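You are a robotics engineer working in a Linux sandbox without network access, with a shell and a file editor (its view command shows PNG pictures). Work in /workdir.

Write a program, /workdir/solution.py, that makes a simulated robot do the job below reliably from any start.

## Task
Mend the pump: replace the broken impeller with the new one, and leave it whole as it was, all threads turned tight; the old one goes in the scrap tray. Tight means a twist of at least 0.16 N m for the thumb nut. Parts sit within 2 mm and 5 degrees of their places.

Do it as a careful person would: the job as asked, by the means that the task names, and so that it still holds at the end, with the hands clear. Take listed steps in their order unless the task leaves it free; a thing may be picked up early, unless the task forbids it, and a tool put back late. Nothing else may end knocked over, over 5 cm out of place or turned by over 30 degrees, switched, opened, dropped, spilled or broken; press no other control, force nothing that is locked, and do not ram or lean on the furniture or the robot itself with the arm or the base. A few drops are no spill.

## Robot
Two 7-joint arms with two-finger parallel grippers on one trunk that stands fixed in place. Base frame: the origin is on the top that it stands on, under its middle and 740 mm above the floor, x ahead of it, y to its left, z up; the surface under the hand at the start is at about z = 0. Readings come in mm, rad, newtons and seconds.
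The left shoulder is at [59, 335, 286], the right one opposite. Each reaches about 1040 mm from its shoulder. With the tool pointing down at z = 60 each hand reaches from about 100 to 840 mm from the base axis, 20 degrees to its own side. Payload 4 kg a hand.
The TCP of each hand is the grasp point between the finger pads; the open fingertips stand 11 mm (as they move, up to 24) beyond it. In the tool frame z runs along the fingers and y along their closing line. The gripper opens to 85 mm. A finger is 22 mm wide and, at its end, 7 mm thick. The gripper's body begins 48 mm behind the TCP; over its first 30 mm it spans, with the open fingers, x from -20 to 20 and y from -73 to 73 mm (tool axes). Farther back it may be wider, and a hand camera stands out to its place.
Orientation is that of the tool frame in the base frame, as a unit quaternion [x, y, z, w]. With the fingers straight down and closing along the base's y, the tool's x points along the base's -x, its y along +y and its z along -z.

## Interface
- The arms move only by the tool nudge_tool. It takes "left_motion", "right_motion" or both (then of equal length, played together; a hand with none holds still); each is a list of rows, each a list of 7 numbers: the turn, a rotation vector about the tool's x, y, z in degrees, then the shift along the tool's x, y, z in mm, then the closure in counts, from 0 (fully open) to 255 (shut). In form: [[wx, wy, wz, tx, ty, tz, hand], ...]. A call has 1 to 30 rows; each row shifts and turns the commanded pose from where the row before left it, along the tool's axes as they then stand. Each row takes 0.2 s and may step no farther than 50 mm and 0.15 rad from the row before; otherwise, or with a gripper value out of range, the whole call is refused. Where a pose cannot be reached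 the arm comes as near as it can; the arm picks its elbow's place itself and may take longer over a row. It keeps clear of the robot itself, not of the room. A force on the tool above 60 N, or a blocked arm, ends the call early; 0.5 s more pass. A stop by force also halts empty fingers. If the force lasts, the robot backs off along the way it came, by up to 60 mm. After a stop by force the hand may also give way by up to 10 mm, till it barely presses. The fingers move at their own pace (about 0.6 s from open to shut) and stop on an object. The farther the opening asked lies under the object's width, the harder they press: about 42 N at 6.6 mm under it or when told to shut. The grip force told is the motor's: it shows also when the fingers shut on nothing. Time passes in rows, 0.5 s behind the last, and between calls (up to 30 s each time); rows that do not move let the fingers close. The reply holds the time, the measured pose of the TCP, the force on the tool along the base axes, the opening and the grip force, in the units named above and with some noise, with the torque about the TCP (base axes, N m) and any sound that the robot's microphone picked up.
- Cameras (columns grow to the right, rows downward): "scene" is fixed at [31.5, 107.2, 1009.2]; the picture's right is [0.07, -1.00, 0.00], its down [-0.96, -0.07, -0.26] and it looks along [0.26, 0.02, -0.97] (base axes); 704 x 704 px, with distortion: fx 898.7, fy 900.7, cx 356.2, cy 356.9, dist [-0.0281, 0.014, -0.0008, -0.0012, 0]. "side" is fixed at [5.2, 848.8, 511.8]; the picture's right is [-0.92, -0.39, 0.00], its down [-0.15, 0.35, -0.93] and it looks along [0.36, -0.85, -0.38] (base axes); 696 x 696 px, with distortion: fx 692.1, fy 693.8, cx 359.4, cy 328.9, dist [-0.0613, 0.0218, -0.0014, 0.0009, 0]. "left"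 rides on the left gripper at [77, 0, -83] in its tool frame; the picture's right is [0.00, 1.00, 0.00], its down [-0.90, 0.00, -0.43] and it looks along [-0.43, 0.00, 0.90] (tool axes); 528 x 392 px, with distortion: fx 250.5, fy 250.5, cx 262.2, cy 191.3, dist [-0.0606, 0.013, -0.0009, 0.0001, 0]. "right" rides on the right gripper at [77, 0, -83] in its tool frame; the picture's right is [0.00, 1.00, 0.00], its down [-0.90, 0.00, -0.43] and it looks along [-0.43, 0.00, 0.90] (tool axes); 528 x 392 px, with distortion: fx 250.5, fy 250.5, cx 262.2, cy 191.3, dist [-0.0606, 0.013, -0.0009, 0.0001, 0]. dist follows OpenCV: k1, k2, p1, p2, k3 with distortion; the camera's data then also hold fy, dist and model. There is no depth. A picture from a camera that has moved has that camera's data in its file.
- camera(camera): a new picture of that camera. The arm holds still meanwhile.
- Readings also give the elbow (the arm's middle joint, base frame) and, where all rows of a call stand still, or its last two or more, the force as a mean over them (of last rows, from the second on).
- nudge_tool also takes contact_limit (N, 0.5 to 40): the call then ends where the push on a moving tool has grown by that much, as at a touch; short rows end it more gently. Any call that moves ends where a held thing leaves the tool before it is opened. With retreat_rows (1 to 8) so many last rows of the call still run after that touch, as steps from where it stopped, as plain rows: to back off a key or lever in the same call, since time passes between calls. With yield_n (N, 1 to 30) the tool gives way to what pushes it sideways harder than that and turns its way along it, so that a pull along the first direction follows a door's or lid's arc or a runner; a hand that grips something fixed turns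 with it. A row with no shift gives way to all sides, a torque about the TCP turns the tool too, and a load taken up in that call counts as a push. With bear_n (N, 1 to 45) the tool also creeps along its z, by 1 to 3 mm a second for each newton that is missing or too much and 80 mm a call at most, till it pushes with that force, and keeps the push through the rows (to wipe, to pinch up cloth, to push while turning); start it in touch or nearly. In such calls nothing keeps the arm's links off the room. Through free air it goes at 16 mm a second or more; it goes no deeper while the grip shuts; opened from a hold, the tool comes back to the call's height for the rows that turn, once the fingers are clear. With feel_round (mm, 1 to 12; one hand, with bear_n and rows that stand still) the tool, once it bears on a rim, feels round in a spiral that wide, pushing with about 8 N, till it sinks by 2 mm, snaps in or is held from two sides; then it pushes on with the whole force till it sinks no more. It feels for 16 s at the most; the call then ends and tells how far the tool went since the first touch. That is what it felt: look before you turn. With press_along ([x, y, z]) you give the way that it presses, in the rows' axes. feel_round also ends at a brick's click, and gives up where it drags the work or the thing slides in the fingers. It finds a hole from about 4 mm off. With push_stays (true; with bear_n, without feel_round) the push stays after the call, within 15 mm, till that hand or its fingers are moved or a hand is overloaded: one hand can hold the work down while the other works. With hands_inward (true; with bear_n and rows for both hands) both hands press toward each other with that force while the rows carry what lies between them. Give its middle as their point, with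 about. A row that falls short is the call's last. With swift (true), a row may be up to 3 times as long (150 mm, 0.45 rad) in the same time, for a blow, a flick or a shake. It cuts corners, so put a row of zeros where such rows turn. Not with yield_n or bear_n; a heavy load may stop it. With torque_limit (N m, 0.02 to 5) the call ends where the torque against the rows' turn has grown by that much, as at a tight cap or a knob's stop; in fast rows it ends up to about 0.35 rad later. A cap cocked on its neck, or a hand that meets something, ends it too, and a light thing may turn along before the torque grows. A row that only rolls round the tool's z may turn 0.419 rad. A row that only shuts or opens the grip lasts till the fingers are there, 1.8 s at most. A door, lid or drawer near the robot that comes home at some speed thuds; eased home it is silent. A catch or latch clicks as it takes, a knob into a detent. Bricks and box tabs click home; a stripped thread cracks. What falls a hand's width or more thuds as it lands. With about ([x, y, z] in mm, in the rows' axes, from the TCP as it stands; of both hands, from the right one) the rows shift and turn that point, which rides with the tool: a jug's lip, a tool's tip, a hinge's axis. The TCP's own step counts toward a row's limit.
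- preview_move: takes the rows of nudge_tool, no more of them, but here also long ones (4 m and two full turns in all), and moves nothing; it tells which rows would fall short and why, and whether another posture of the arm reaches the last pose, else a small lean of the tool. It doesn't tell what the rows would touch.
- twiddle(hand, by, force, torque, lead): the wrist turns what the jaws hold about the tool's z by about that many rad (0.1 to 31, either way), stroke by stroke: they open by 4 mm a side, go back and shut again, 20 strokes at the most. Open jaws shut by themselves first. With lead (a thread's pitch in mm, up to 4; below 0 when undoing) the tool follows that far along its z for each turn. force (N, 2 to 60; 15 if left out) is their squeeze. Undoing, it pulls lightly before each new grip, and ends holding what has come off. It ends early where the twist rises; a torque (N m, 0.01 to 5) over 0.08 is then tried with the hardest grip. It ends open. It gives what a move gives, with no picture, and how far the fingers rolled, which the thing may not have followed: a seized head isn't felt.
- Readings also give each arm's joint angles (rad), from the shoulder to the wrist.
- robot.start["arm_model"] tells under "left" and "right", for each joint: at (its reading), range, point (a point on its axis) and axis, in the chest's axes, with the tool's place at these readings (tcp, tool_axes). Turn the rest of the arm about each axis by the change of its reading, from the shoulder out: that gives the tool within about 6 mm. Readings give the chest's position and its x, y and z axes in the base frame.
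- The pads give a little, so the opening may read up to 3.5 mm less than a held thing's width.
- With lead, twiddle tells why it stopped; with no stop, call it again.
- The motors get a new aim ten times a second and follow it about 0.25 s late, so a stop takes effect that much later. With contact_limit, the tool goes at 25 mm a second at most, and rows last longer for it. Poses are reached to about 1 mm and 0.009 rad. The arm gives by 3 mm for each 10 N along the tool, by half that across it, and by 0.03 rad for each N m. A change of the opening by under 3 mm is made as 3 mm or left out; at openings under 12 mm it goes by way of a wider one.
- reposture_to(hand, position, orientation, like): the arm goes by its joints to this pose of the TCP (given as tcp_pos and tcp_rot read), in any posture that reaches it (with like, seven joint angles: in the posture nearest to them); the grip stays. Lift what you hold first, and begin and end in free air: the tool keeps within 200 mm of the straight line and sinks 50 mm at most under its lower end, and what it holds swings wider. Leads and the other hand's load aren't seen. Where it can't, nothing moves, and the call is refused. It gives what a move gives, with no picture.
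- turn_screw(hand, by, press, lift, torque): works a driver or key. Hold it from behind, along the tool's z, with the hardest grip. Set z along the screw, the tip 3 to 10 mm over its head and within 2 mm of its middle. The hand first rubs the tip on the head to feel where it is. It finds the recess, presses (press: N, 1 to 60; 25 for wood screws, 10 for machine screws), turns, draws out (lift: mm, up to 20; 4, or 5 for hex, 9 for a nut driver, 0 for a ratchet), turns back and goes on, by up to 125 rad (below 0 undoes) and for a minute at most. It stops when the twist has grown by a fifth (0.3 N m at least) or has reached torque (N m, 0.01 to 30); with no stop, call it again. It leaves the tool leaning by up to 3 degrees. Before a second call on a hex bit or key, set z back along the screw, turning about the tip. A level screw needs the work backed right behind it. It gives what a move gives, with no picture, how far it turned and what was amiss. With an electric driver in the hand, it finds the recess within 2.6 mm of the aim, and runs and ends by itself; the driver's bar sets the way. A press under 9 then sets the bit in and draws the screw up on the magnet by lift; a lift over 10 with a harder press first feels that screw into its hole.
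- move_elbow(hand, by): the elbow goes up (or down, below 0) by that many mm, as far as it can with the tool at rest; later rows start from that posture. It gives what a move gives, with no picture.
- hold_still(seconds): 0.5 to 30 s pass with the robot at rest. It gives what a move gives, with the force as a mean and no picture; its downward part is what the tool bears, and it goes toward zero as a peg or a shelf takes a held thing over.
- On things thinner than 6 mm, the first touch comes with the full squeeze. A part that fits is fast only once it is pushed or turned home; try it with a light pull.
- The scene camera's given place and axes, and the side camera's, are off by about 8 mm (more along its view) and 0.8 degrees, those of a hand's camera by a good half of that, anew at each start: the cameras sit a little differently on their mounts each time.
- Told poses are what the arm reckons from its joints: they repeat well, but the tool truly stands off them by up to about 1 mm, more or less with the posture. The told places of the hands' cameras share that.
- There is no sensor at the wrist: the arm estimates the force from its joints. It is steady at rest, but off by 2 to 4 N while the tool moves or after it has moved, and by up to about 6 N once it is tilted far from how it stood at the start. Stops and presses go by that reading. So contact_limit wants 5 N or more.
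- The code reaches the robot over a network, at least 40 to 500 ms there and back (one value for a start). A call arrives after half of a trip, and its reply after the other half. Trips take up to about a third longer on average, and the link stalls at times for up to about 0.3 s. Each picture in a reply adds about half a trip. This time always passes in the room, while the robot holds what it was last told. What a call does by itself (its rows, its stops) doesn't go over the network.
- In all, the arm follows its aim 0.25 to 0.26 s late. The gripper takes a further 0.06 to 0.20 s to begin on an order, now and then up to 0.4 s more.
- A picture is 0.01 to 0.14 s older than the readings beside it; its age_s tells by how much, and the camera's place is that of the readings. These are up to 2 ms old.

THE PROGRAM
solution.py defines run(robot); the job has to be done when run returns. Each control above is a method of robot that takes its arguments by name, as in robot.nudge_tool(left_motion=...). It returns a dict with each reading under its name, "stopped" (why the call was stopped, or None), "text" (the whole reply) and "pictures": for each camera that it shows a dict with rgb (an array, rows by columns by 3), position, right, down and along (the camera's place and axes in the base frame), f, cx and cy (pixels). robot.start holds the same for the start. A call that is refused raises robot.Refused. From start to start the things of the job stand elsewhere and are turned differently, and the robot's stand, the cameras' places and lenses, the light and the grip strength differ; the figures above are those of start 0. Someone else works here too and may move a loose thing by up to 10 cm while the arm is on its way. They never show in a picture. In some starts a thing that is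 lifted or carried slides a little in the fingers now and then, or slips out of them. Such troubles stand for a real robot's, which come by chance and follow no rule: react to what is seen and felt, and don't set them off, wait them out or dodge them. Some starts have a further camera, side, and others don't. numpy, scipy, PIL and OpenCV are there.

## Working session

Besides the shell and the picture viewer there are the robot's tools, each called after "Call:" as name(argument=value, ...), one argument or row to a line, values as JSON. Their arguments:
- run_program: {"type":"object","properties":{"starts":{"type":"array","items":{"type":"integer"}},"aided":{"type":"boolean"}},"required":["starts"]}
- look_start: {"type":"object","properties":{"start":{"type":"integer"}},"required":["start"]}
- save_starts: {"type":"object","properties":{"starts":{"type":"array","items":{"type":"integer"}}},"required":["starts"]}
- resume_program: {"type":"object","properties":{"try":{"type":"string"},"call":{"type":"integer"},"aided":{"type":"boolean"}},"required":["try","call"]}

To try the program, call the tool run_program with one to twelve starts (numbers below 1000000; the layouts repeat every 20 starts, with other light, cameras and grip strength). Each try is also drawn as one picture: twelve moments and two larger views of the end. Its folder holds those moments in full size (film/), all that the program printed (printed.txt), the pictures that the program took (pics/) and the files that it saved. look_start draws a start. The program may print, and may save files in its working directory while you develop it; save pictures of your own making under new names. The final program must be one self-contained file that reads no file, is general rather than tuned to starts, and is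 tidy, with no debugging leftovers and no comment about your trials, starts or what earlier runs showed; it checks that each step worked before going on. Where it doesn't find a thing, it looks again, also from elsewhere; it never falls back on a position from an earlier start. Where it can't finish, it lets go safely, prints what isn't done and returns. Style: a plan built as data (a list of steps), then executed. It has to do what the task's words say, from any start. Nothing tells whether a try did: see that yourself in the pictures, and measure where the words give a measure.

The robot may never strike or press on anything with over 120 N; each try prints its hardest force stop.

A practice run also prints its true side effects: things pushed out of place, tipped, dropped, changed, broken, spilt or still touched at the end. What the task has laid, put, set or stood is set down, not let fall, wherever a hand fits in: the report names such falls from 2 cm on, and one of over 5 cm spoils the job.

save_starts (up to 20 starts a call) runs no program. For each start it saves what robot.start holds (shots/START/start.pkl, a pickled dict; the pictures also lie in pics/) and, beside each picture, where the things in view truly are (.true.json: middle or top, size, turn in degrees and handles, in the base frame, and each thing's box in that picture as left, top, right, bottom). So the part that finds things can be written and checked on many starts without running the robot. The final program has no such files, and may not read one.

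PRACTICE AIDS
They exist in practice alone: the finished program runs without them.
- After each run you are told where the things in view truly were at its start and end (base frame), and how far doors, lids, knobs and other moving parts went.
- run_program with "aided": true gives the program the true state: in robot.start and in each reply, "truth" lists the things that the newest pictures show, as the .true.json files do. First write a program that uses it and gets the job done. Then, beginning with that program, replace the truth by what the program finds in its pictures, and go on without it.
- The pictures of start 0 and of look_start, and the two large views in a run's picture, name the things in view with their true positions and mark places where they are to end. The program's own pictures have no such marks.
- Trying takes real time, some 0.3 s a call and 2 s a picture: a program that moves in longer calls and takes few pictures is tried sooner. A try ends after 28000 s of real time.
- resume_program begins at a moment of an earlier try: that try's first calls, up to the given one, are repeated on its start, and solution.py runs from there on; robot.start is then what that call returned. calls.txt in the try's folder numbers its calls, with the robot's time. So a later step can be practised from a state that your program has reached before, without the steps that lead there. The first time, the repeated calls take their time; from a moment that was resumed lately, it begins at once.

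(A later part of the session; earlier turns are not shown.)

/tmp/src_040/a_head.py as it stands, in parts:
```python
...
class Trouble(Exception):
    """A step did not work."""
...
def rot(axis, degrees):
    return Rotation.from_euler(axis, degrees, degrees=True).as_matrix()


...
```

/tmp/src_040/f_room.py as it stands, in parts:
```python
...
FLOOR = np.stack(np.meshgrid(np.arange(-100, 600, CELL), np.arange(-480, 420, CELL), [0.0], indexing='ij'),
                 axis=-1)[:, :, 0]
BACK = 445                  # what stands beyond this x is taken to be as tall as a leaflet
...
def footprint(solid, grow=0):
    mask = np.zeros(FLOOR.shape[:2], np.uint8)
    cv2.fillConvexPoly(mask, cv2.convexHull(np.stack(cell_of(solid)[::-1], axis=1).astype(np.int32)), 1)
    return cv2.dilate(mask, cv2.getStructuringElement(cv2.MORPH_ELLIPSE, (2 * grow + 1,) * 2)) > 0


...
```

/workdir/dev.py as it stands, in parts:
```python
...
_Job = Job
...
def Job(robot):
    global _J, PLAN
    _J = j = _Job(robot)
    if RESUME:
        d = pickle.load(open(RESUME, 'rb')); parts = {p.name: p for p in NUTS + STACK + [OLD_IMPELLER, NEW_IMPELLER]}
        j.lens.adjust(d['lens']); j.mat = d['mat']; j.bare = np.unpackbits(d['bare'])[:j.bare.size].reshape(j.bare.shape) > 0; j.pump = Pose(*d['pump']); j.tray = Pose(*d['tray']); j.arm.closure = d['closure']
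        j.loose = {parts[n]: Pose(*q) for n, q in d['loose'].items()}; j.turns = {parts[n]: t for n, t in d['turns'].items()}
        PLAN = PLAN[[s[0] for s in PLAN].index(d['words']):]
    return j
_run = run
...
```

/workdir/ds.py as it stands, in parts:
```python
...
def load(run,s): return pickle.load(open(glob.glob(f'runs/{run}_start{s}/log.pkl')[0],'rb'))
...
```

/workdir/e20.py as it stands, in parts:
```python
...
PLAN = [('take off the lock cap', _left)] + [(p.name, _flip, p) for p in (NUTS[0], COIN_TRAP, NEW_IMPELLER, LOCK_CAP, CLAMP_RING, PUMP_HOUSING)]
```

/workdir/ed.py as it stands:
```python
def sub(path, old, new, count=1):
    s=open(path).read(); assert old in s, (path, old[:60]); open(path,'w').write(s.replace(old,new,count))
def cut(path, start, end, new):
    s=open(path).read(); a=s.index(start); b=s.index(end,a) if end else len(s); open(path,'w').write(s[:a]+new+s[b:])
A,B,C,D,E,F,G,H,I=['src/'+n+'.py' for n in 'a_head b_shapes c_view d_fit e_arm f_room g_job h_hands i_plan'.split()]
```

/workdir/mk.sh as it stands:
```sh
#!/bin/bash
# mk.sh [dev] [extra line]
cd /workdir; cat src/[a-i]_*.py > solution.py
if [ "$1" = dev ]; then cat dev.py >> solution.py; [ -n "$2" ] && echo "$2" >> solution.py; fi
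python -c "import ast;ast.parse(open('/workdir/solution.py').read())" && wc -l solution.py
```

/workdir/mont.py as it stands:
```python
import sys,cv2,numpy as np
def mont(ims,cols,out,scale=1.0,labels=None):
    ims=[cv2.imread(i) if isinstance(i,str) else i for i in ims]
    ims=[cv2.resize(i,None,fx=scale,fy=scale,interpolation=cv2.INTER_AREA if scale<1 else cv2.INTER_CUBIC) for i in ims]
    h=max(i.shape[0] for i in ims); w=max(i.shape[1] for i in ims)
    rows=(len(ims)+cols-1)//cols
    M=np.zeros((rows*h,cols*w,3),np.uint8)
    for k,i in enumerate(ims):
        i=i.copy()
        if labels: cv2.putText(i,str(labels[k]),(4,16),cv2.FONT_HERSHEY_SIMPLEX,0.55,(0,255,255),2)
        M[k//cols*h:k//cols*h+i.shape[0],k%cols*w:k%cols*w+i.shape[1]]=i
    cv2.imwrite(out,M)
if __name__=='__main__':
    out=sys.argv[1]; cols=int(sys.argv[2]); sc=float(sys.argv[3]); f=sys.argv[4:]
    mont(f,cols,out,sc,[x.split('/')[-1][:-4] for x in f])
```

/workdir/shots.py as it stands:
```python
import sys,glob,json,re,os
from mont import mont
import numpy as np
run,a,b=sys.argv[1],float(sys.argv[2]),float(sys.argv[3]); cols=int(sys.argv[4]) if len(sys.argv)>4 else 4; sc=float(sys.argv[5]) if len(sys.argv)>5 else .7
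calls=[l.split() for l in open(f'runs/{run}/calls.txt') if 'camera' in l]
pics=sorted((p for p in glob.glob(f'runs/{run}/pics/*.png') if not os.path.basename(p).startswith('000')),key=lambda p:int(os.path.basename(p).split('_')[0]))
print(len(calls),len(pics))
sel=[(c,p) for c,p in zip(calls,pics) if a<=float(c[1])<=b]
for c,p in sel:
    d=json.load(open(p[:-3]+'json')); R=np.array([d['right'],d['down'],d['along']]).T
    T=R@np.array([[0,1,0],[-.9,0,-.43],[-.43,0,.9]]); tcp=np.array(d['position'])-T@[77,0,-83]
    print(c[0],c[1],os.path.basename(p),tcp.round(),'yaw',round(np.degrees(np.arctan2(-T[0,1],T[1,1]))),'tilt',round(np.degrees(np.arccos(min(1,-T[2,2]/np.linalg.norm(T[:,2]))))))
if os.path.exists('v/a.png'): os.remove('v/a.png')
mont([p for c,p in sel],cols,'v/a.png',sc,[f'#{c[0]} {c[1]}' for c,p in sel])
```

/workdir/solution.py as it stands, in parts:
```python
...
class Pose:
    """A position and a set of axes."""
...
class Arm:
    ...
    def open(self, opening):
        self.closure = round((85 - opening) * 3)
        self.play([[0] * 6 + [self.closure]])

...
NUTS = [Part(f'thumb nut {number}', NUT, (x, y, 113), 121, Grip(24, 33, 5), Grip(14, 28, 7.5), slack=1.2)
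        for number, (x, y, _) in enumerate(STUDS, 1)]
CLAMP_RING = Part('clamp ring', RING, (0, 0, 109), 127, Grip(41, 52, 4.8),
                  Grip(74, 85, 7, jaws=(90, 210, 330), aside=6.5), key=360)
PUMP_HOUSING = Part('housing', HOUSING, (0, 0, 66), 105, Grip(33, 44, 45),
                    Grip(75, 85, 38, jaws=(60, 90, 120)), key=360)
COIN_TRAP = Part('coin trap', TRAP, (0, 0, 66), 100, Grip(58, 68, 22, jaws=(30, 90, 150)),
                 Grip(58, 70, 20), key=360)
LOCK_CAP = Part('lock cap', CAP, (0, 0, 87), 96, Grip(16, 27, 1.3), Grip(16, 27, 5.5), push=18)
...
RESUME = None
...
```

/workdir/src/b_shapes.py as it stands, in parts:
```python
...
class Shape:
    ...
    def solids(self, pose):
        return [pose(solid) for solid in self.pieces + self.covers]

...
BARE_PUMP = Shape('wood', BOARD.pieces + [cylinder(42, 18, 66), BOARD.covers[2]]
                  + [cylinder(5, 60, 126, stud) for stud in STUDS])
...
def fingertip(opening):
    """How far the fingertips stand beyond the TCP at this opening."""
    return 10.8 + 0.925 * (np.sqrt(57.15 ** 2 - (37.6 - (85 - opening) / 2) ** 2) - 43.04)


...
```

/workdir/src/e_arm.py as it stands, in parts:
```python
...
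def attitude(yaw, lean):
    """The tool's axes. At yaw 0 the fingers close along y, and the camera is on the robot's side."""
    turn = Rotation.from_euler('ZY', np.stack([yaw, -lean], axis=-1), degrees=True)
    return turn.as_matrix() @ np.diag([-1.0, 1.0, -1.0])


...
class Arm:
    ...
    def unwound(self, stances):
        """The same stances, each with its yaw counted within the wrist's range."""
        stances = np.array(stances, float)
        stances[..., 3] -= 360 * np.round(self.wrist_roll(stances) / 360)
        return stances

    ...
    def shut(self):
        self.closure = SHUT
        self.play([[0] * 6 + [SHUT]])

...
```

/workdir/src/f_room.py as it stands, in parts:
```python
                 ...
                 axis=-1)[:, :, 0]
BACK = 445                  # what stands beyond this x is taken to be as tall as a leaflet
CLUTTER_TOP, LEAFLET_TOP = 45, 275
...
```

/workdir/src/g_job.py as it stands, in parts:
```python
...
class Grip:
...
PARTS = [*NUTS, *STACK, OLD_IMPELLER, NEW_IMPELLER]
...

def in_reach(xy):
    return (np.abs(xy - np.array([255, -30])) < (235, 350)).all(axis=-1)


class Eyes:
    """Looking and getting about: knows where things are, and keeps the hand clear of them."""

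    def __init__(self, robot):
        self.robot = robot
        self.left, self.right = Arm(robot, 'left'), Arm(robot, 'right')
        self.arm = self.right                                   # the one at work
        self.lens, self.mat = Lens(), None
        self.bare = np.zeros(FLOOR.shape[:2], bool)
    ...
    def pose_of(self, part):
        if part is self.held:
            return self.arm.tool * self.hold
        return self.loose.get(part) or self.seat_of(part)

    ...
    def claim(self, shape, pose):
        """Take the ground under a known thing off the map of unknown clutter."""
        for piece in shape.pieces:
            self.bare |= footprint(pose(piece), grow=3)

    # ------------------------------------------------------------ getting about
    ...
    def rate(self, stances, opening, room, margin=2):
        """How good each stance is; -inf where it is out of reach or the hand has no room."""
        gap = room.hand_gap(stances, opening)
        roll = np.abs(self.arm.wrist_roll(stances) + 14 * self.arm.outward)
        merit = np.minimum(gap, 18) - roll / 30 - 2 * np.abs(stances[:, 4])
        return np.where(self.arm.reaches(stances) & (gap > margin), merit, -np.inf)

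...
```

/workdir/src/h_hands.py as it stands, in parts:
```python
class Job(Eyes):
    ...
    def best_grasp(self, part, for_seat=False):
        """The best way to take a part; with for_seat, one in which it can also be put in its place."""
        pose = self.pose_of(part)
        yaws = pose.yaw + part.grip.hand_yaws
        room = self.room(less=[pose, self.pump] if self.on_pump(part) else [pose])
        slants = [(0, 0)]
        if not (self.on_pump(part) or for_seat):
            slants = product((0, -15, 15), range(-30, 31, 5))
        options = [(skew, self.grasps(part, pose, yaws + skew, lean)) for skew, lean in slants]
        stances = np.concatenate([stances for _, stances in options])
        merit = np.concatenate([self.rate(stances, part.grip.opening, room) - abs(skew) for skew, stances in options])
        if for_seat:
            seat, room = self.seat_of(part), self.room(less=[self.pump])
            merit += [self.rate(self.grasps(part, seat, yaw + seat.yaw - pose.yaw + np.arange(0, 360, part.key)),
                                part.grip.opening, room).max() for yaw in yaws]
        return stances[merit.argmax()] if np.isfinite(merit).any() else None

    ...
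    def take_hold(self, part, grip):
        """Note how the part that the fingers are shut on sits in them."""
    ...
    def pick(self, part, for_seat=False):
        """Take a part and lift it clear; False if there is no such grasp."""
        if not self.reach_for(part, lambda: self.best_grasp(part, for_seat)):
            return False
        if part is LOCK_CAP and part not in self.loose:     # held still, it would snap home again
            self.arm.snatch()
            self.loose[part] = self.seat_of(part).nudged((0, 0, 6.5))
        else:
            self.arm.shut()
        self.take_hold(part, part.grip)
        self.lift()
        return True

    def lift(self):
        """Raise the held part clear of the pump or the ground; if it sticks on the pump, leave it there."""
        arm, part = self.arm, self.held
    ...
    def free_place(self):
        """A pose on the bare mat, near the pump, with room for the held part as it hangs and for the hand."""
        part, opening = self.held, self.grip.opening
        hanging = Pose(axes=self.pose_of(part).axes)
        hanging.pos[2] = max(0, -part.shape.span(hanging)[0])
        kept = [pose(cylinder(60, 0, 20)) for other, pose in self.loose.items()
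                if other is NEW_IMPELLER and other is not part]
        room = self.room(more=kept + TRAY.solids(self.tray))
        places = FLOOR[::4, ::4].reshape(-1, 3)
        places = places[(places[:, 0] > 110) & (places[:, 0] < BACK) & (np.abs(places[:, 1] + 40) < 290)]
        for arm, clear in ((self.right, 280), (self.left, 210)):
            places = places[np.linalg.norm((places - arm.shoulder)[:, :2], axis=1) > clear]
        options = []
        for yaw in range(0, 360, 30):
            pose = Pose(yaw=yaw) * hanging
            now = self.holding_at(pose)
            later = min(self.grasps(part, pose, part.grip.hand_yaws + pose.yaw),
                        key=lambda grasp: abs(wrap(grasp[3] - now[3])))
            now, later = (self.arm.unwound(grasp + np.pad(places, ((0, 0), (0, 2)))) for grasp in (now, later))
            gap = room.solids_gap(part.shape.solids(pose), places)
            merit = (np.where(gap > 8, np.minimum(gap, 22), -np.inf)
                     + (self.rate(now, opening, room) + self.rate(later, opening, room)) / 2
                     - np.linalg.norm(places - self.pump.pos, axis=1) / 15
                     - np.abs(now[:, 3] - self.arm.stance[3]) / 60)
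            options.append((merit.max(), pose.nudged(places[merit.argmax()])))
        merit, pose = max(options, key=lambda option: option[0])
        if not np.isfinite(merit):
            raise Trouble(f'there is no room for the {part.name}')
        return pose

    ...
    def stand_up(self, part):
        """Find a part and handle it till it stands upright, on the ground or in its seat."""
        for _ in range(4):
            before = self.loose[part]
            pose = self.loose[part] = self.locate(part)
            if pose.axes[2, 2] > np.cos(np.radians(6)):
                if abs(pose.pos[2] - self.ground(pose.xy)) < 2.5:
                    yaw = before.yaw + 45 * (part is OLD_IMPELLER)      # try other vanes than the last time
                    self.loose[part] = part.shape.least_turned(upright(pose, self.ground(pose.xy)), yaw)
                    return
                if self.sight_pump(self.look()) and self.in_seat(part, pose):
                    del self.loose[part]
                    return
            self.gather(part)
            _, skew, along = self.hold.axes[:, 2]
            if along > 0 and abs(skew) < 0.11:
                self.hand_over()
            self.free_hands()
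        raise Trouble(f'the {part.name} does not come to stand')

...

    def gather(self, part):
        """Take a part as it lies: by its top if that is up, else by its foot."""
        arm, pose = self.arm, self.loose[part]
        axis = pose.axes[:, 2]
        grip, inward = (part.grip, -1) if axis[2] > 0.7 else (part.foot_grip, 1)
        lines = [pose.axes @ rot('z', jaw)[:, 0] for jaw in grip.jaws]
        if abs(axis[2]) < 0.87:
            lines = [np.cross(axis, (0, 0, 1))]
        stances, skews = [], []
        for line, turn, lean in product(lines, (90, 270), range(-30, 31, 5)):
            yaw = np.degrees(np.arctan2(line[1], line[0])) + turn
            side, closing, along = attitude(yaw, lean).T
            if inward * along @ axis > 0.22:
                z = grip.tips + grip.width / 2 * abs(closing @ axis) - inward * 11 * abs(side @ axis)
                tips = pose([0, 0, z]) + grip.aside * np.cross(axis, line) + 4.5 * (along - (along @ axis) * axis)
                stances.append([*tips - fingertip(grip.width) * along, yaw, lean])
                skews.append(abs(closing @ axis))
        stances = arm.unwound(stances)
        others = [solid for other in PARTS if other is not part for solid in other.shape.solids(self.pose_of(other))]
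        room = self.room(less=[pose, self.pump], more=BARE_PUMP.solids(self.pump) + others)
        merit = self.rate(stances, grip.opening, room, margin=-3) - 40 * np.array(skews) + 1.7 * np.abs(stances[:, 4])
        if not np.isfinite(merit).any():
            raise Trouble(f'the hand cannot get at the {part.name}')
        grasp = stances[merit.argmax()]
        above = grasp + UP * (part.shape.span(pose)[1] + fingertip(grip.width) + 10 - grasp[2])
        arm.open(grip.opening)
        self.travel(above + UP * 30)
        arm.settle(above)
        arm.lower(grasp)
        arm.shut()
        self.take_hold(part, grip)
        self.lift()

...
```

```bash
cd /workdir && python rep.py 048 | cut -c1-220 | awk '!/start212/ || 1' | head -70; cat tr.sh
```

```text
048_start202 grip 28.7
048_start203 grip 40.6
  #285 take off the housing: slide +3.0 z=60.7 true 
  #386 ** TROUBLE the fingers do not go round the new impeller [reach_for < pick < fetch < put_on]
  #396 ANYWAY new impeller place=[ 425.1 -210.6 1.1] s=0.97 n=372 at=[ 425.2 -210.9 0.3] tilt=1 yaw=123 low=-0.0 TRUE []
  #469 put on the lock cap: slide -2.7 z=87.6 true 
  #561 SEEK the thumb nut 3 -> [111.2 -0.9 0. ] 
048_start206 grip 41.3
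  #340 !nudge_tool stopped in row 4 (right hand): the held thing left the tool; the commanded pose is now the measured one rolled=None p=[390.5 129. 74.4] w=0.0 q=[ 0.7 0.9 -0.4 1.4 0.4 1. 0.1
  #340 ** TROUBLE the fingers are empty [play < move < lower < new < set_down < take_off]
  #350 ANYWAY lock cap place=[390.1 128.9 7.7] s=0.96 n=106 at=[391. 129.9 -0.1] tilt=1 yaw=-3 low=-0.3 TRUE []
048_start210 grip 31.6
  #85 !nudge_tool stopped in row 7 (right hand): the held thing left the tool; the commanded pose is now the measured one rolled=None p=[356.9 -53.2 180. ] w=0.0 q=[ 0.4 0.4 -0.5 1.8 0.2 1. 1.
  #85 ** TROUBLE the fingers are empty [play < move < travel < set_down < unscrew]
  #95 ANYWAY thumb nut place=[357.4 -53.2 14.7] s=0.13 n=23 at=[357.7 -62.5 24.6] tilt=130 yaw=180 low=2.6 TRUE []
  #105 ANYWAY thumb nut place=[ 435. -105. 8.] s=0.90 n=131 at=[438.6 -95.1 11.8] tilt=92 yaw=-13 low=-0.3 TRUE []
  #105 ** TROUBLE the hand cannot get at the thumb nut 1 [gather < stand_up < recover]
  #114 ANYWAY thumb nut place=[ 431.7 -108. 11.4] s=0.94 n=120 at=[438.7 -95.1 12.3] tilt=91 yaw=133 low=0.3 TRUE []
  #114 ** TROUBLE the hand cannot get at the thumb nut 1 [gather < stand_up < recover]
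  #124 ANYWAY thumb nut place=[ 431.7 -108.1 12. ] s=0.92 n=154 at=[439. -95.1 11.5] tilt=92 yaw=100 low=-0.6 TRUE []
  #124 ** TROUBLE the hand cannot get at the thumb nut 1 [gather < stand_up < recover]
  #133 ** TROUBLE the fingers are empty [play < shut < pick < take_off < unscrew]
  #144 ANYWAY thumb nut place=[ 432.1 -108.6 11.1] s=0.91 n=117 at=[ 447.9 -107.3 14.9] tilt=99 yaw=75 low=0.1 TRUE []
  #144 ** TROUBLE the hand cannot get at the thumb nut 1 [gather < stand_up < recover]
  #153 ANYWAY thumb nut place=[ 453.5 -120.7 12.5] s=0.88 n=120 at=[ 449.1 -108.2 11.4] tilt=90 yaw=-161 low=-0.2 TRUE []
  #153 ** TROUBLE the hand cannot get at the thumb nut 1 [gather < stand_up < recover]
  #162 ANYWAY thumb nut place=[ 454.5 -121.8 11.4] s=0.90 n=129 at=[ 449.5 -108. 10.9] tilt=91 yaw=172 low=-0.9 TRUE []
  #162 ** TROUBLE the hand cannot get at the thumb nut 1 [gather < stand_up < recover]
  #162 ** TROUBLE the hand cannot get at the thumb nut 1 [take_off < unscrew]
  #171 ANYWAY thumb nut place=[ 454.9 -121.7 10.7] s=0.85 n=122 at=[ 448.9 -108.1 11.9] tilt=91 yaw=170 low=0.0 TRUE []
  #171 ** TROUBLE the hand cannot get at the thumb nut 1 [gather < stand_up < recover]
  #180 ANYWAY thumb nut place=[ 454.4 -121.7 11.7] s=0.88 n=129 at=[ 448.5 -108.1 11.7] tilt=91 yaw=153 low=-0.3 TRUE []
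  #180 ** TROUBLE the hand cannot get at the thumb nut 1 [gather < stand_up < recover]
  #189 ANYWAY thumb nut place=[ 454. -121.7 11.4] s=0.85 n=117 at=[ 448.5 -108.1 12.4] tilt=90 yaw=-174 low=0.7 TRUE []
  #189 ** TROUBLE the hand cannot get at the thumb nut 1 [gather < stand_up < recover]
  #189 ** TROUBLE the hand cannot get at the thumb nut 1 [take_off < unscrew]
  #198 ANYWAY thumb nut place=[ 453.9 -121.8 12.4] s=0.85 n=119 at=[ 448.8 -108.1 11.6] tilt=91 yaw=160 low=-0.4 TRUE []
  #198 ** TROUBLE the hand cannot get at the thumb nut 1 [gather < stand_up < recover]
  #207 ANYWAY thumb nut place=[ 454.3 -121.7 11.3] s=0.84 n=116 at=[ 448.5 -107.8 12. ] tilt=90 yaw=-173 low=0.3 TRUE []
  #207 ** TROUBLE the hand cannot get at the thumb nut 1 [gather < stand_up < recover]
  #216 ANYWAY thumb nut place=[ 453.9 -121.5 11.9] s=0.84 n=128 at=[ 448.5 -108.1 12.2] tilt=92 yaw=165 low=0.0 TRUE []
  #216 ** TROUBLE the hand cannot get at the thumb nut 1 [gather < stand_up < recover]
048_start212 grip 38.8
  #331 !nudge_tool stopped in row 5 (right hand): the held thing left the tool; the commanded pose is now the measured one rolled=None p=[ 353.2 -204.8 178.5] w=0.0 q=[ 0.2 0.2 -0.2 2.1 0.1 0.
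  #331 ** TROUBLE the fingers are empty [play < move < travel < set_down < take_off]
  #341 ANYWAY clamp ring place=[ 353.4 -204.4 2.4] s=0.02 n=19 at=[ 361.9 -196.9 -0.4] tilt=42 yaw=81 low=-37.4 TRUE []
  #351 ANYWAY clamp ring place=[ 315. -320. 98.] s=0.10 n=67 at=[ 319.5 -321.3 93.1] tilt=92 yaw=-31 low=33.9 TRUE []
  #360 ANYWAY clamp ring place=[ 465. -205. 104.] s=0.20 n=57 at=[ 482.2 -203.7 95.5] tilt=92 yaw=17 low=56.2 TRUE []
  #368 ANYWAY clamp ring place=[ 285. -315. 92.] s=0.10 n=74 at=[ 285.2 -331.3 88.8] tilt=45 yaw=-30 low=61.3 TRUE []
  #376 ANYWAY clamp ring place=[ 345. -315. 128.] s=0.10 n=66 at=[ 348.9 -315.1 136.2] tilt=92 yaw=144 low=76.3 TRUE []
  #380 !nudge_tool ['right hand out of reach, approached as far as the arm can: row 3 (row 3: joint 1 at its end (1 is at the shoulder); short by 16.0 mm and 0.0 rad)'] None rolled=None p=[270
  #381 SWING right by travel
  #387 ANYWAY clamp ring place=[ 95. -300. 50.] s=0.35 n=115 at=[ 103.6 -317.3 45.3] tilt=91 yaw=-92 low=-10.3 TRUE []
  #396 ANYWAY clamp ring place=[ 460. -175. 74.] s=0.16 n=89 at=[ 467.7 -168.4 78.7] tilt=60 yaw=47 low=42.3 TRUE []
  #404 ANYWAY clamp ring place=[ 310. -290. 122.] s=0.10 n=67 at=[ 304.6 -306.9 109.9] tilt=88 yaw=-171 low=55.9 TRUE []
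  #404 ** TROUBLE the clamp ring is not to be seen [locate < stand_up < recover]
  #413 ANYWAY clamp ring place=[ 353.4 -204.4 2.4] s=0.02 n=15 at=[ 349.1 -200.2 4.5] tilt=139 yaw=-123 low=-34.1 TRUE []
  #423 ANYWAY clamp ring place=[ 320. -320. 98.] s=0.11 n=58 at=[ 308.1 -314.7 76.2] tilt=92 yaw=-1 low=18.2 TRUE []
  #433 ANYWAY clamp ring place=[ 465. -200. 110.] s=0.17 n=106 at=[ 467.5 -195.7 107.3] tilt=131 yaw=96 low=66.6 TRUE []
  #441 ANYWAY clamp ring place=[ 290. -315. 86.] s=0.12 n=70 at=[ 307. -322.7 79.9] tilt=88 yaw=-37 low=23.7 TRUE []
  #447 SWING right by travel
  #451 ANYWAY clamp ring place=[ 465. -230. 74.] s=0.23 n=84 at=[ 463.4 -224.5 63.7] tilt=90 yaw=99 low=8.4 TRUE []
  #460 ANYWAY clamp ring place=[ 260. -325. 62.] s=0.11 n=71 at=[ 266.7 -322. 59.2] tilt=100 yaw=6 low=3.1 TRUE []
  #469 ANYWAY clamp ring place=[ 90. -295. 32.] s=0.33 n=99 at=[ 99.8 -325.2 27.7] tilt=90 yaw=-91 low=-27.2 TRUE []
  #477 ANYWAY clamp ring place=[ 340. -345. 56.] s=0.14 n=96 at=[ 339.4 -337.8 53. ] tilt=97 yaw=-28 low=-6.0 TRUE []
  #477 ** TROUBLE the clamp ring is not to be seen [locate < stand_up < recover]
  #486 ANYWAY clamp ring place=[ 353.4 -204.4 2.4] s=0.02 n=16 at=[ 351.6 -202.2 7.6] tilt=179 yaw=121 low=-7.5 TRUE []
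  #496 ANYWAY clamp ring place=[ 315. -320. 98.] s=0.09 n=78 at=[ 318.7 -322.3 102.9] tilt=140 yaw=-146 low=62.0 TRUE []
  #506 ANYWAY clamp ring place=[ 465. -200. 104.] s=0.19 n=71 at=[ 459.4 -191. 109.3] tilt=94 yaw=-154 low=72.4 TRUE []
  #515 ANYWAY clamp ring place=[ 465. -230. 74.] s=0.24 n=98 at=[ 462.5 -242.4 56. ] tilt=95 yaw=118 low=-3.5 TRUE []
#!/bin/bash
grep -E "== |DROP|TROUBLE|ANYWAY|HANDOVER|HOLD|vote|!|Error|File|lower short" runs/$1/trace.txt | sed -E 's/ +/ /g' | grep -v "None views" | cut -c1-${2:-230}
```

```bash
cd /workdir && python shots.py 048_start210 205 350 4 0.8 | head -30
```

```text
55 55
82 214.1 109_right.png [332. -74. 148.] yaw -14 tilt 0
84 215.9 111_right.png [332. -75. 161.] yaw -14 tilt 0
91 230.0 119_right.png [358. -52. 190.] yaw -30 tilt 0
93 234.1 121_right.png [358. -54. 190.] yaw -130 tilt 0
95 238.9 124_right.png [358. -53. 190.] yaw 130 tilt 0
97 242.9 126_right.png [357. -53. 225.] yaw 130 tilt 0
99 247.6 128_right.png [357. -53. 260.] yaw -110 tilt 0
101 252.1 131_right.png [ 385. -104.  102.] yaw -30 tilt 0
103 257.2 133_right.png [ 384. -105.  183.] yaw -130 tilt 0
105 263.1 135_right.png [ 385. -106.  103.] yaw 10 tilt 0
110 281.3 141_right.png [ 381. -108.  106.] yaw -30 tilt 0
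112 286.1 144_right.png [ 381. -108.  187.] yaw -130 tilt 0
114 292.6 146_right.png [ 382. -108.  147.] yaw 100 tilt 0
119 313.7 152_right.png [ 382. -107.  108.] yaw -30 tilt 0
121 318.1 154_right.png [ 382. -108.  147.] yaw -100 tilt 0
124 326.1 158_right.png [ 382. -108.  147.] yaw 100 tilt 0
127 337.6 161_right.png [432. -98. 129.] yaw -50 tilt 10
130 341.5 164_right.png [434. -97.  60.] yaw -50 tilt 10
```

View /workdir/v/a.png

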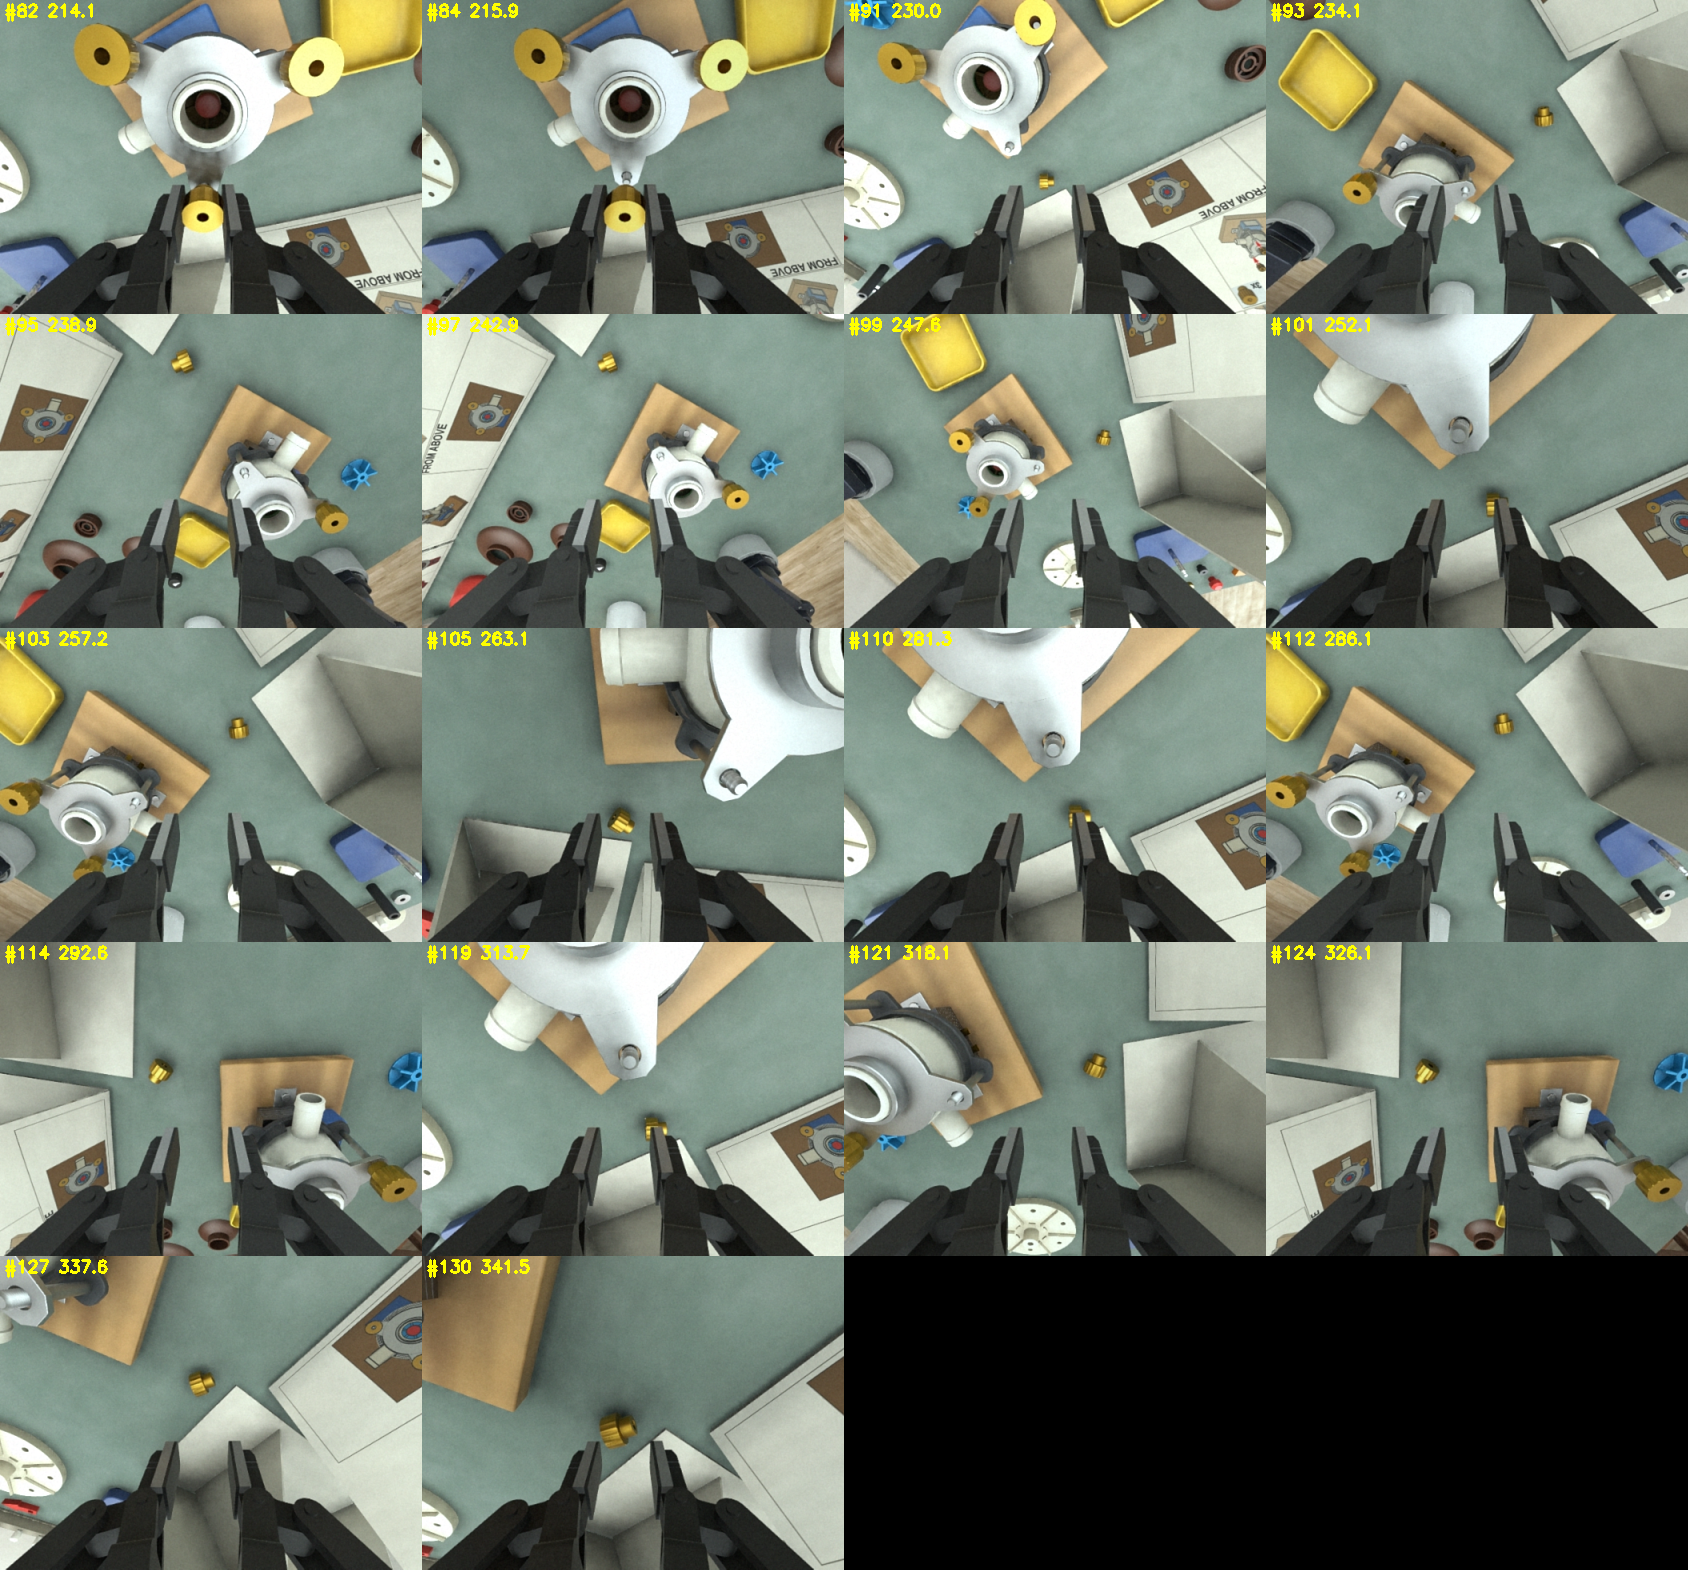

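```bash
cd /workdir && python rep.py 048 | cut -c1-220 | awk '/start213/{f=1} f'; grep -E "force on the tool|SEEK" runs/048_start212/trace.txt | cut -c1-330; grep -h "housing_lifted" runs/048*/trace.txt | awk '{print $4,$5}' | tr '\n' ' '
```

```text
048_start213 grip 31.6
048_start214 grip 35.9
  #258 ** TROUBLE the clamp ring sticks on the pump [lift < pick < take_off]
  #301 !nudge_tool stopped in row 11 (right hand): the held thing left the tool; the commanded pose is now the measured one rolled=None p=[187.3 -25.3 175.3] w=0.0 q=[ 0.8 0.3 -0.4 2.1 0.1 0.8
  #301 ** TROUBLE the fingers are empty [play < move < lift < pick < take_off]
  #311 ANYWAY pump housing place=[187.9 -25.4 86.3] s=0.95 n=636 at=[187.9 -26.4 66.1] tilt=0 yaw=-86 low=66.0 TRUE []
  #339 ANYWAY pump housing place=[400.1 30.3 20.8] s=0.99 n=733 at=[399.8 29.3 -0. ] tilt=0 yaw=-56 low=-0.1 TRUE []
048_start215 grip 34.6
  #60 SEEK the pump -> [ 323.5 -105.1 0. ] 
  #60 ** TROUBLE the pump has moved [centre_on < run_nut < unscrew]
  #302 !nudge_tool stopped in row 13 (right hand): the held thing left the tool; the commanded pose is now the measured one rolled=None p=[ 322.5 -104.4 184.6] w=21.6 q=[ 0.3 0.3 -0.5 2. 0.2 0
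  #302 ** TROUBLE the fingers are empty [play < move < lift < pick < take_off]
  #312 ANYWAY pump housing place=[ 322.9 -105.4 86.3] s=0.91 n=569 at=[ 322.9 -105.3 66. ] tilt=0 yaw=-96 low=65.7 TRUE []
  #359 take off the coin trap: slide -6.6 z=1.1 true 
  #476 SEEK the coin trap -> [300.4 118.5 -0. ] 
  #521 put on the housing: slide +4.7 z=110.7 true 
  #528 put on the housing: slide -2.7 z=67.2 true 
048_start216 grip 38.1
048_start217 grip 40.0
  #498 !nudge_tool stopped in row 5 (right hand): the held thing left the tool; the commanded pose is now the measured one rolled=None p=[ 310.9 -161.5 91. ] w=30.4 q=[ 0.6 0.4 -0. 2.3 0. 0.5 
  #498 ** TROUBLE the fingers are empty [play < move < travel < line_up < guide_in < put_on]
  #508 ANYWAY clamp ring place=[ 310.9 -160.8 2.4] s=1.00 n=908 at=[ 311.1 -161.9 -0. ] tilt=0 yaw=19 low=1.4 TRUE []
048_start218 grip 35.8
048_start219 grip 37.5
  #518 screw on thumb nut 3: slide -2.5 z=155.2 true 
   35.2 #18     SEEK the tray -> [192.9 114.9   0. ] 
   35.2 #18     SEEK the new impeller -> [181.3  -3.1   0. ] 
 1328.5 #561    SEEK the clamp ring -> [ 478.5 -137.1   -0. ] 
 1341.4 #565    !nudge_tool  stopped in row 16 (right hand): the force on the tool passed its limit at 60 N (the readings are from after the stop); the commanded pose is now the measured one rolled=None p=[ 426.9 -136.5  236.5] w=51.9 q=[ 0.5  0.3 -0.   1.8  0.   1.   1. ]
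 1341.4 #565  ** TROUBLE stopped in row 16 (right hand): the force on the tool passed its limit at 60 N (the readings are from after the stop); the commanded pose is now the measured one [play < move < travel < look_down < locate < stand_up < recover]
s=0.12 n=16 s=0.10 n=14 s=0.10 n=13 s=0.10 n=14 s=0.16 n=23 s=0.39 n=55 s=0.10 n=14 s=0.11 n=14 s=0.10 n=13 s=0.11 n=15 s=0.08 n=11 s=0.09 n=12 
```

```bash
cd /workdir && python - <<'E'
from ed import *
sub(F, "BACK = 445                  # what", "BACK = 460                  # what")
sub(G, '''        """Take the ground under a known thing off the map of unknown clutter."""
        for piece in shape.pieces:
            self.bare |= footprint(pose(piece), grow=3)
''', '''        """Take the ground under a known thing off the map of unknown clutter."""
        for piece in shape.pieces:
            self.bare |= footprint(pose(piece), grow=3) & (FLOOR[..., 0] < BACK)
''')
sub(G, '''def in_reach(xy):''', '''def is_upright(pose):
    return pose.axes[2, 2] > np.cos(np.radians(6))


def in_reach(xy):''')
sub(G, '''class Eyes:''', '''def proper_grasps(part, pose):
    """Stances that take a fallen part by its top if that is up, else by its foot: (grip, stances, merits)."""
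    axis = pose.axes[:, 2]
    grip, inward = (part.grip, -1) if axis[2] > 0.7 else (part.foot_grip, 1)
    lines = [pose.axes @ rot('z', jaw)[:, 0] for jaw in grip.jaws]
    if abs(axis[2]) < 0.87:
        lines = [np.cross(axis, (0, 0, 1))]
    stances, merits = [], []
    for line, turn, lean in product(lines, (90, 270), range(-30, 31, 5)):
        yaw = np.degrees(np.arctan2(line[1], line[0])) + turn
        side, closing, along = attitude(yaw, lean).T
        z = grip.tips + grip.width / 2 * abs(closing @ axis) - inward * 11 * abs(side @ axis)
        tips = pose([0, 0, z]) + grip.aside * np.cross(axis, line) + 4.5 * (along - (along @ axis) * axis)
        stances.append([*tips - fingertip(grip.width) * along, yaw, lean])
        merits.append(1.7 * abs(lean) - 40 * abs(closing @ axis) if inward * along @ axis > 0.22 else -np.inf)
    return grip, stances, merits


def rough_grasps(part, pose):
    """Stances that pinch a fallen part across its middle, just to move it: (grip, stances, merits)."""
    corners, middle = np.concatenate(part.shape.solids(pose)), pose(part.shape.middle)
    z = max(middle[2] - 9, corners[:, 2].min() + 2)
    stances, widths = [], []
    for yaw, lean in product(range(0, 360, 15), range(-40, 31, 10)):
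        side, closing, along = attitude(yaw, lean).T
        across = (corners - middle) @ closing
        tips = np.r_[middle[:2] + 6 * along[:2], z + 11 * abs(side[2])] + (across.min() + across.max()) / 2 * closing
        stances.append([*tips - fingertip(np.ptp(across)) * along, yaw, lean])
        widths.append(np.ptp(across))
    widths, opening = np.array(widths), min(max(widths) + 8, 85)
    return Grip(min(*widths, opening), opening, 0), stances, np.where(widths < opening - 7, -widths, -np.inf)


class Eyes:''')
cut(H, '    def gather(self, part):', "        grasp = stances[merit.argmax()]\n        above", '''    def gather(self, part):
        """Take a part as it lies: properly if the hand has room for that, else anyhow."""
        arm, pose = self.arm, self.loose[part]
        others = [solid for other in PARTS if other is not part for solid in other.shape.solids(self.pose_of(other))]
        room = self.room(less=[pose, self.pump], more=BARE_PUMP.solids(self.pump) + others)
        for grasps in (proper_grasps, rough_grasps):
            grip, stances, merit = grasps(part, pose)
            stances = arm.unwound(stances)
            merit = merit + self.rate(stances, grip.opening, room, margin=-3)
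            if np.isfinite(merit).any():
                break
        else:
            raise Trouble(f'the hand cannot get at the {part.name}')
''')
sub(H, '''        arm.shut()
        self.take_hold(part, grip)
        self.lift()

    def hand_over''', '''        arm.shut()
        if grasps is rough_grasps:
            grip.width = arm.width
        self.take_hold(part, grip)
        self.lift()

    def hand_over''')
sub(H, "if pose.axes[2, 2] > np.cos(np.radians(6)):", "if is_upright(pose):")
sub(H, '''            _, skew, along = self.hold.axes[:, 2]
            if along > 0 and abs(skew) < 0.11:
''', '''            if self.grip is part.foot_grip and abs(self.hold.axes[1, 2]) < 0.11:
''')
sub(H, '''        yaws = pose.yaw + part.grip.hand_yaws
        room = self.room(less=[pose, self.pump] if''', '''        if not is_upright(pose):
            raise Trouble(f'the {part.name} has fallen over')
        yaws = pose.yaw + part.grip.hand_yaws
        room = self.room(less=[pose, self.pump] if''')
sub(H, "(places[:, 0] < BACK) &", "(places[:, 0] < BACK - 30) &")
sub('dev.py', "        PLAN = PLAN[[s[0] for s in PLAN].index(d['words']):]\n", "        if d['words'] == 'put things right': PLAN = [('recover', _Job.recover, parts[RESUME_PART])]\n        else: PLAN = PLAN[[s[0] for s in PLAN].index(d['words']):]\n")
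E
grep -n "self.loose\[part\] = " src/*.py; ls runs/048_start210/state_* | head -12; cat e19.py e20.py
```

```text
src/g_job.py:305:            self.loose[part] = found.pose
src/g_job.py:309:        self.loose[part] = part.shape.least_turned(pose, before.yaw)
src/h_hands.py:89:            self.loose[part] = self.seat_of(part).nudged((0, 0, 6.5))
src/h_hands.py:100:        self.loose[part] = pose
src/h_hands.py:157:        self.loose[part] = upright(self.pose_of(part), self.ground(pose.xy))
src/h_hands.py:220:        self.loose[part] = self.seat_of(part)
src/h_hands.py:386:            self.loose[part] = upright(self.pose_of(part), self.ground(self.pose_of(part).xy))
src/h_hands.py:398:            self.loose[part] = self.pose_of(part)
src/h_hands.py:417:            pose = self.loose[part] = self.locate(part)
src/h_hands.py:421:                    self.loose[part] = part.shape.least_turned(upright(pose, self.ground(pose.xy)), yaw)
runs/048_start210/state_0000.pkl
runs/048_start210/state_0004.pkl
runs/048_start210/state_0018.pkl
runs/048_start210/state_0085.pkl
runs/048_start210/state_0105.pkl
runs/048_start210/state_0114.pkl
runs/048_start210/state_0124.pkl
runs/048_start210/state_0133.pkl
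runs/048_start210/state_0144.pkl
runs/048_start210/state_0153.pkl
runs/048_start210/state_0162.pkl
runs/048_start210/state_0171.pkl
import random
random.seed()
def _drop(j, part):
    if part in _DONE: return
    _DONE.append(part); lean = _LEAN[part]
    arm = j.arm
    if not j.pick(part): return
    xy = np.array([385, -215]) + np.random.uniform(-12, 12, 2)
    j.travel([*MEETING, *arm.stance[3:]]); arm.swing([*MEETING, -100, 0])
    arm.move(np.r_[MEETING, -100, lean], np.r_[xy, 235 if lean < -90 else 170, -100, lean], climb=25)
    j.loose[part] = Pose([*xy, 0]); j.held = None; arm.open(85); j.robot.hold_still(seconds=2)
    arm.move(np.r_[MEETING, -100, lean], np.r_[MEETING, -100, 0], climb=25); arm.swing([*MEETING, -90, 0])
    _log(f"DROP {part.name} lean {lean} from {xy}")
    raise Trouble('dropped')
def _left(j):
    j.left.stance[3] = 0; j.left.move(j.left.rest)
_DONE = []; VERBOSE = True
_LEAN = {NEW_IMPELLER: -105, CLAMP_RING: -112, LOCK_CAP: -112, NUTS[0]: -112, NUTS[1]: -50, PUMP_HOUSING: -80, COIN_TRAP: -112, OLD_IMPELLER: -100}
PLAN = [('take off the lock cap', _left)] + [(p.name, _drop, p) for p in _LEAN]

from dataclasses import replace
def _flip(j, part):
    if part in _DONE: return
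    _DONE.append(part)
    top, foot, H = part.grip, part.foot_grip, part.shape.span(Pose())[1]
    part.grip = replace(top, tips=max(top.tips, foot.tips + 2), jaws=top.jaws if part is NEW_IMPELLER else foot.jaws)
    flip = Pose([0, 0, H], rot('x', 180))
    v = Part('virtual', Shape(part.shape.colour, [flip(p) for p in part.shape.pieces]), part.seat, part.mouth,
             Grip(foot.width, foot.opening, H - foot.tips), Grip(top.width, top.opening, H - part.grip.tips))
    _NAMES[id(v.shape)] = 'virtual'
    try: ok = j.pick(part)
    finally: part.grip = top
    if not ok: return
    j.hold = j.hold * flip; j.held = v; j.loose[v] = j.loose.pop(part); j.check_hold = lambda view: 0
    try: j.hand_over(); j.free_hands()
    finally:
        del j.check_hold; j.loose[part] = upright(j.loose.pop(v), 0)
        if j.held is v: j.held = part; j.hold = j.hold * flip
    _log(f"DROP {part.name} flipped at {j.loose[part].xy}")
    raise Trouble('dropped')
def _left(j):
    j.left.stance[3] = 0; j.left.move(j.left.rest)
_DONE = []; VERBOSE = True
PLAN = [('take off the lock cap', _left)] + [(p.name, _flip, p) for p in (NUTS[0], COIN_TRAP, NEW_IMPELLER, LOCK_CAP, CLAMP_RING, PUMP_HOUSING)]
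```

```bash
cd /workdir && ./mk.sh dev "RESUME='/workdir/runs/048_start210/state_0105.pkl'; RESUME_PART='thumb nut 1'" && python -c "
from solution import *
import pickle
d=pickle.load(open(RESUME,'rb')); p=Pose(*d['loose']['thumb nut 1']); print(p.pos,p.axes[:,2])
for part in (NUTS[0],LOCK_CAP,COIN_TRAP,CLAMP_RING,PUMP_HOUSING):
    g,s,m=rough_grasps(part,p); print(g,np.isfinite(m).sum(), np.array(s)[m.argmax()])
    g,s,m=proper_grasps(part,p); print(np.isfinite(m).sum())
"
```

```text
1744 solution.py
[438.6 -95.1  11.8] [-0.5 -0.9 -0. ]
Grip(width=np.float64(21.341177262765008), opening=np.float64(35.71578779058336), tips=0, jaws=(0, 15, 30, 45, 60, 75, 90, 105, 120, 135, 150, 165), aside=0) 192 [ 428.6 -101.3   28.3  150.   -20. ]
8
Grip(width=np.float64(12.813623336238939), opening=np.float64(27.48978615020649), tips=0, jaws=(0, 15, 30, 45, 60, 75, 90, 105, 120, 135, 150, 165), aside=0) 192 [430.5 -97.4  31.8 150.  -20. ]
8
Grip(width=np.float64(41.124192798011684), opening=np.float64(77.39241064356533), tips=0, jaws=(0, 15, 30, 45, 60, 75, 90, 105, 120, 135, 150, 165), aside=0) 192 [ 424.8 -109.5   26.6  150.   -20. ]
8
Grip(width=np.float64(16.382934008173606), opening=85, tips=0, jaws=(0, 15, 30, 45, 60, 75, 90, 105, 120, 135, 150, 165), aside=0) 96 [429.8 -98.5  28.9 150.  -20. ]
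8
Grip(width=np.float64(62.74299136317504), opening=85, tips=0, jaws=(0, 15, 30, 45, 60, 75, 90, 105, 120, 135, 150, 165), aside=0) 64 [ 420.7 -119.2   22.8  150.   -20. ]
8
```

Call:
resume_program(
  try="048_start210",
  call=105,
  aided=true,
)

```text
start 210: the program ran to its end; ended at 2307 s after 842 calls; force stops 0; side effects: none; picture: runs/049_start210/film.png
truly, at the start (base frame, mm): pump motor middle [282.0, -60.0, 61.0], turned -78.0 degrees; new impeller middle [142.0, -153.0, 8.0], turned 59.0 degrees; coin trap middle [282.0, -60.0, 86.0], turned -78.0 degrees; pump housing middle [285.0, -76.0, 97.0], turned -78.0 degrees; clamp ring middle [279.0, -49.0, 116.0], turned -78.0 degrees; lock cap middle [282.0, -60.0, 94.0], turned -78.0 degrees; thumb nut middle [330.0, -76.0, 123.0], turned -78.0 degrees; thumb nut middle [271.0, -10.0, 123.0], turned -78.0 degrees; thumb nut middle [244.0, -94.0, 123.0], turned -78.0 degrees; broken impeller middle [282.0, -60.0, 79.0], turned -78.0 degrees; scrap tray top [255.0, 100.0, 4.0], turned -90.0 degrees; pump leaflet middle [589.0, 140.0, 133.0], turned -90.0 degrees; prize wheel leaflet middle [675.0, -187.0, 133.0], turned 0.0 degrees; crown middle [415.0, 190.0, 9.0], turned -90.0 degrees; scrap tray middle [255.0, 100.0, 11.0], turned -90.0 degrees; small tier middle [310.0, 195.0, 12.0], turned -90.0 degrees
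truly, at the end (base frame, mm): pump motor middle [282.0, -60.0, 61.0], turned -78.0 degrees; new impeller middle [142.0, -153.0, 8.0], turned 59.0 degrees; coin trap middle [282.0, -60.0, 86.0], turned -78.0 degrees; pump housing middle [286.0, -76.0, 97.0], turned -78.0 degrees; clamp ring middle [280.0, -49.0, 117.0], turned -78.0 degrees; lock cap middle [282.0, -60.0, 94.0], turned -78.0 degrees; thumb nut middle [311.0, -183.0, 11.0], turned 15.0 degrees; thumb nut middle [272.0, -10.0, 123.0], turned -78.0 degrees; thumb nut middle [245.0, -94.0, 123.0], turned -78.0 degrees; broken impeller middle [282.0, -60.0, 79.0], turned -78.0 degrees; scrap tray top [255.0, 100.0, 4.0], turned -90.0 degrees; wheel disc middle [290.0, -395.0, 16.0], turned 14.0 degrees; scrap tray middle [255.0, 100.0, 11.0], turned -90.0 degrees; wheel stand middle [531.0, -410.0, 50.0], turned 0.0 degrees; pointer middle [325.0, -530.0, 5.0], turned 6.0 degrees; prize wheel leaflet middle [675.0, -187.0, 133.0], turned 0.0 degrees
436 Could not recover: the fingers are empty
677 Could not put things right: the thumb nut 1 does not come to stand
910 Could not put things right: the thumb nut 1 does not come to stand
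1144 Could not put things right: the thumb nut 1 does not come to stand
1379 Could not recover: the thumb nut 1 does not come to stand
1478 Could not put things right: the fingers are empty
1724 Could not put things right: the thumb nut 1 does not come to stand
1965 Could not put things right: the thumb nut 1 does not come to stand
2255 Could not recover: the thumb nut 1 does not come to stand
The pump is mended.
robot 2306 s, real 1147 s, cpu 97, calls 842, pictures 139
```

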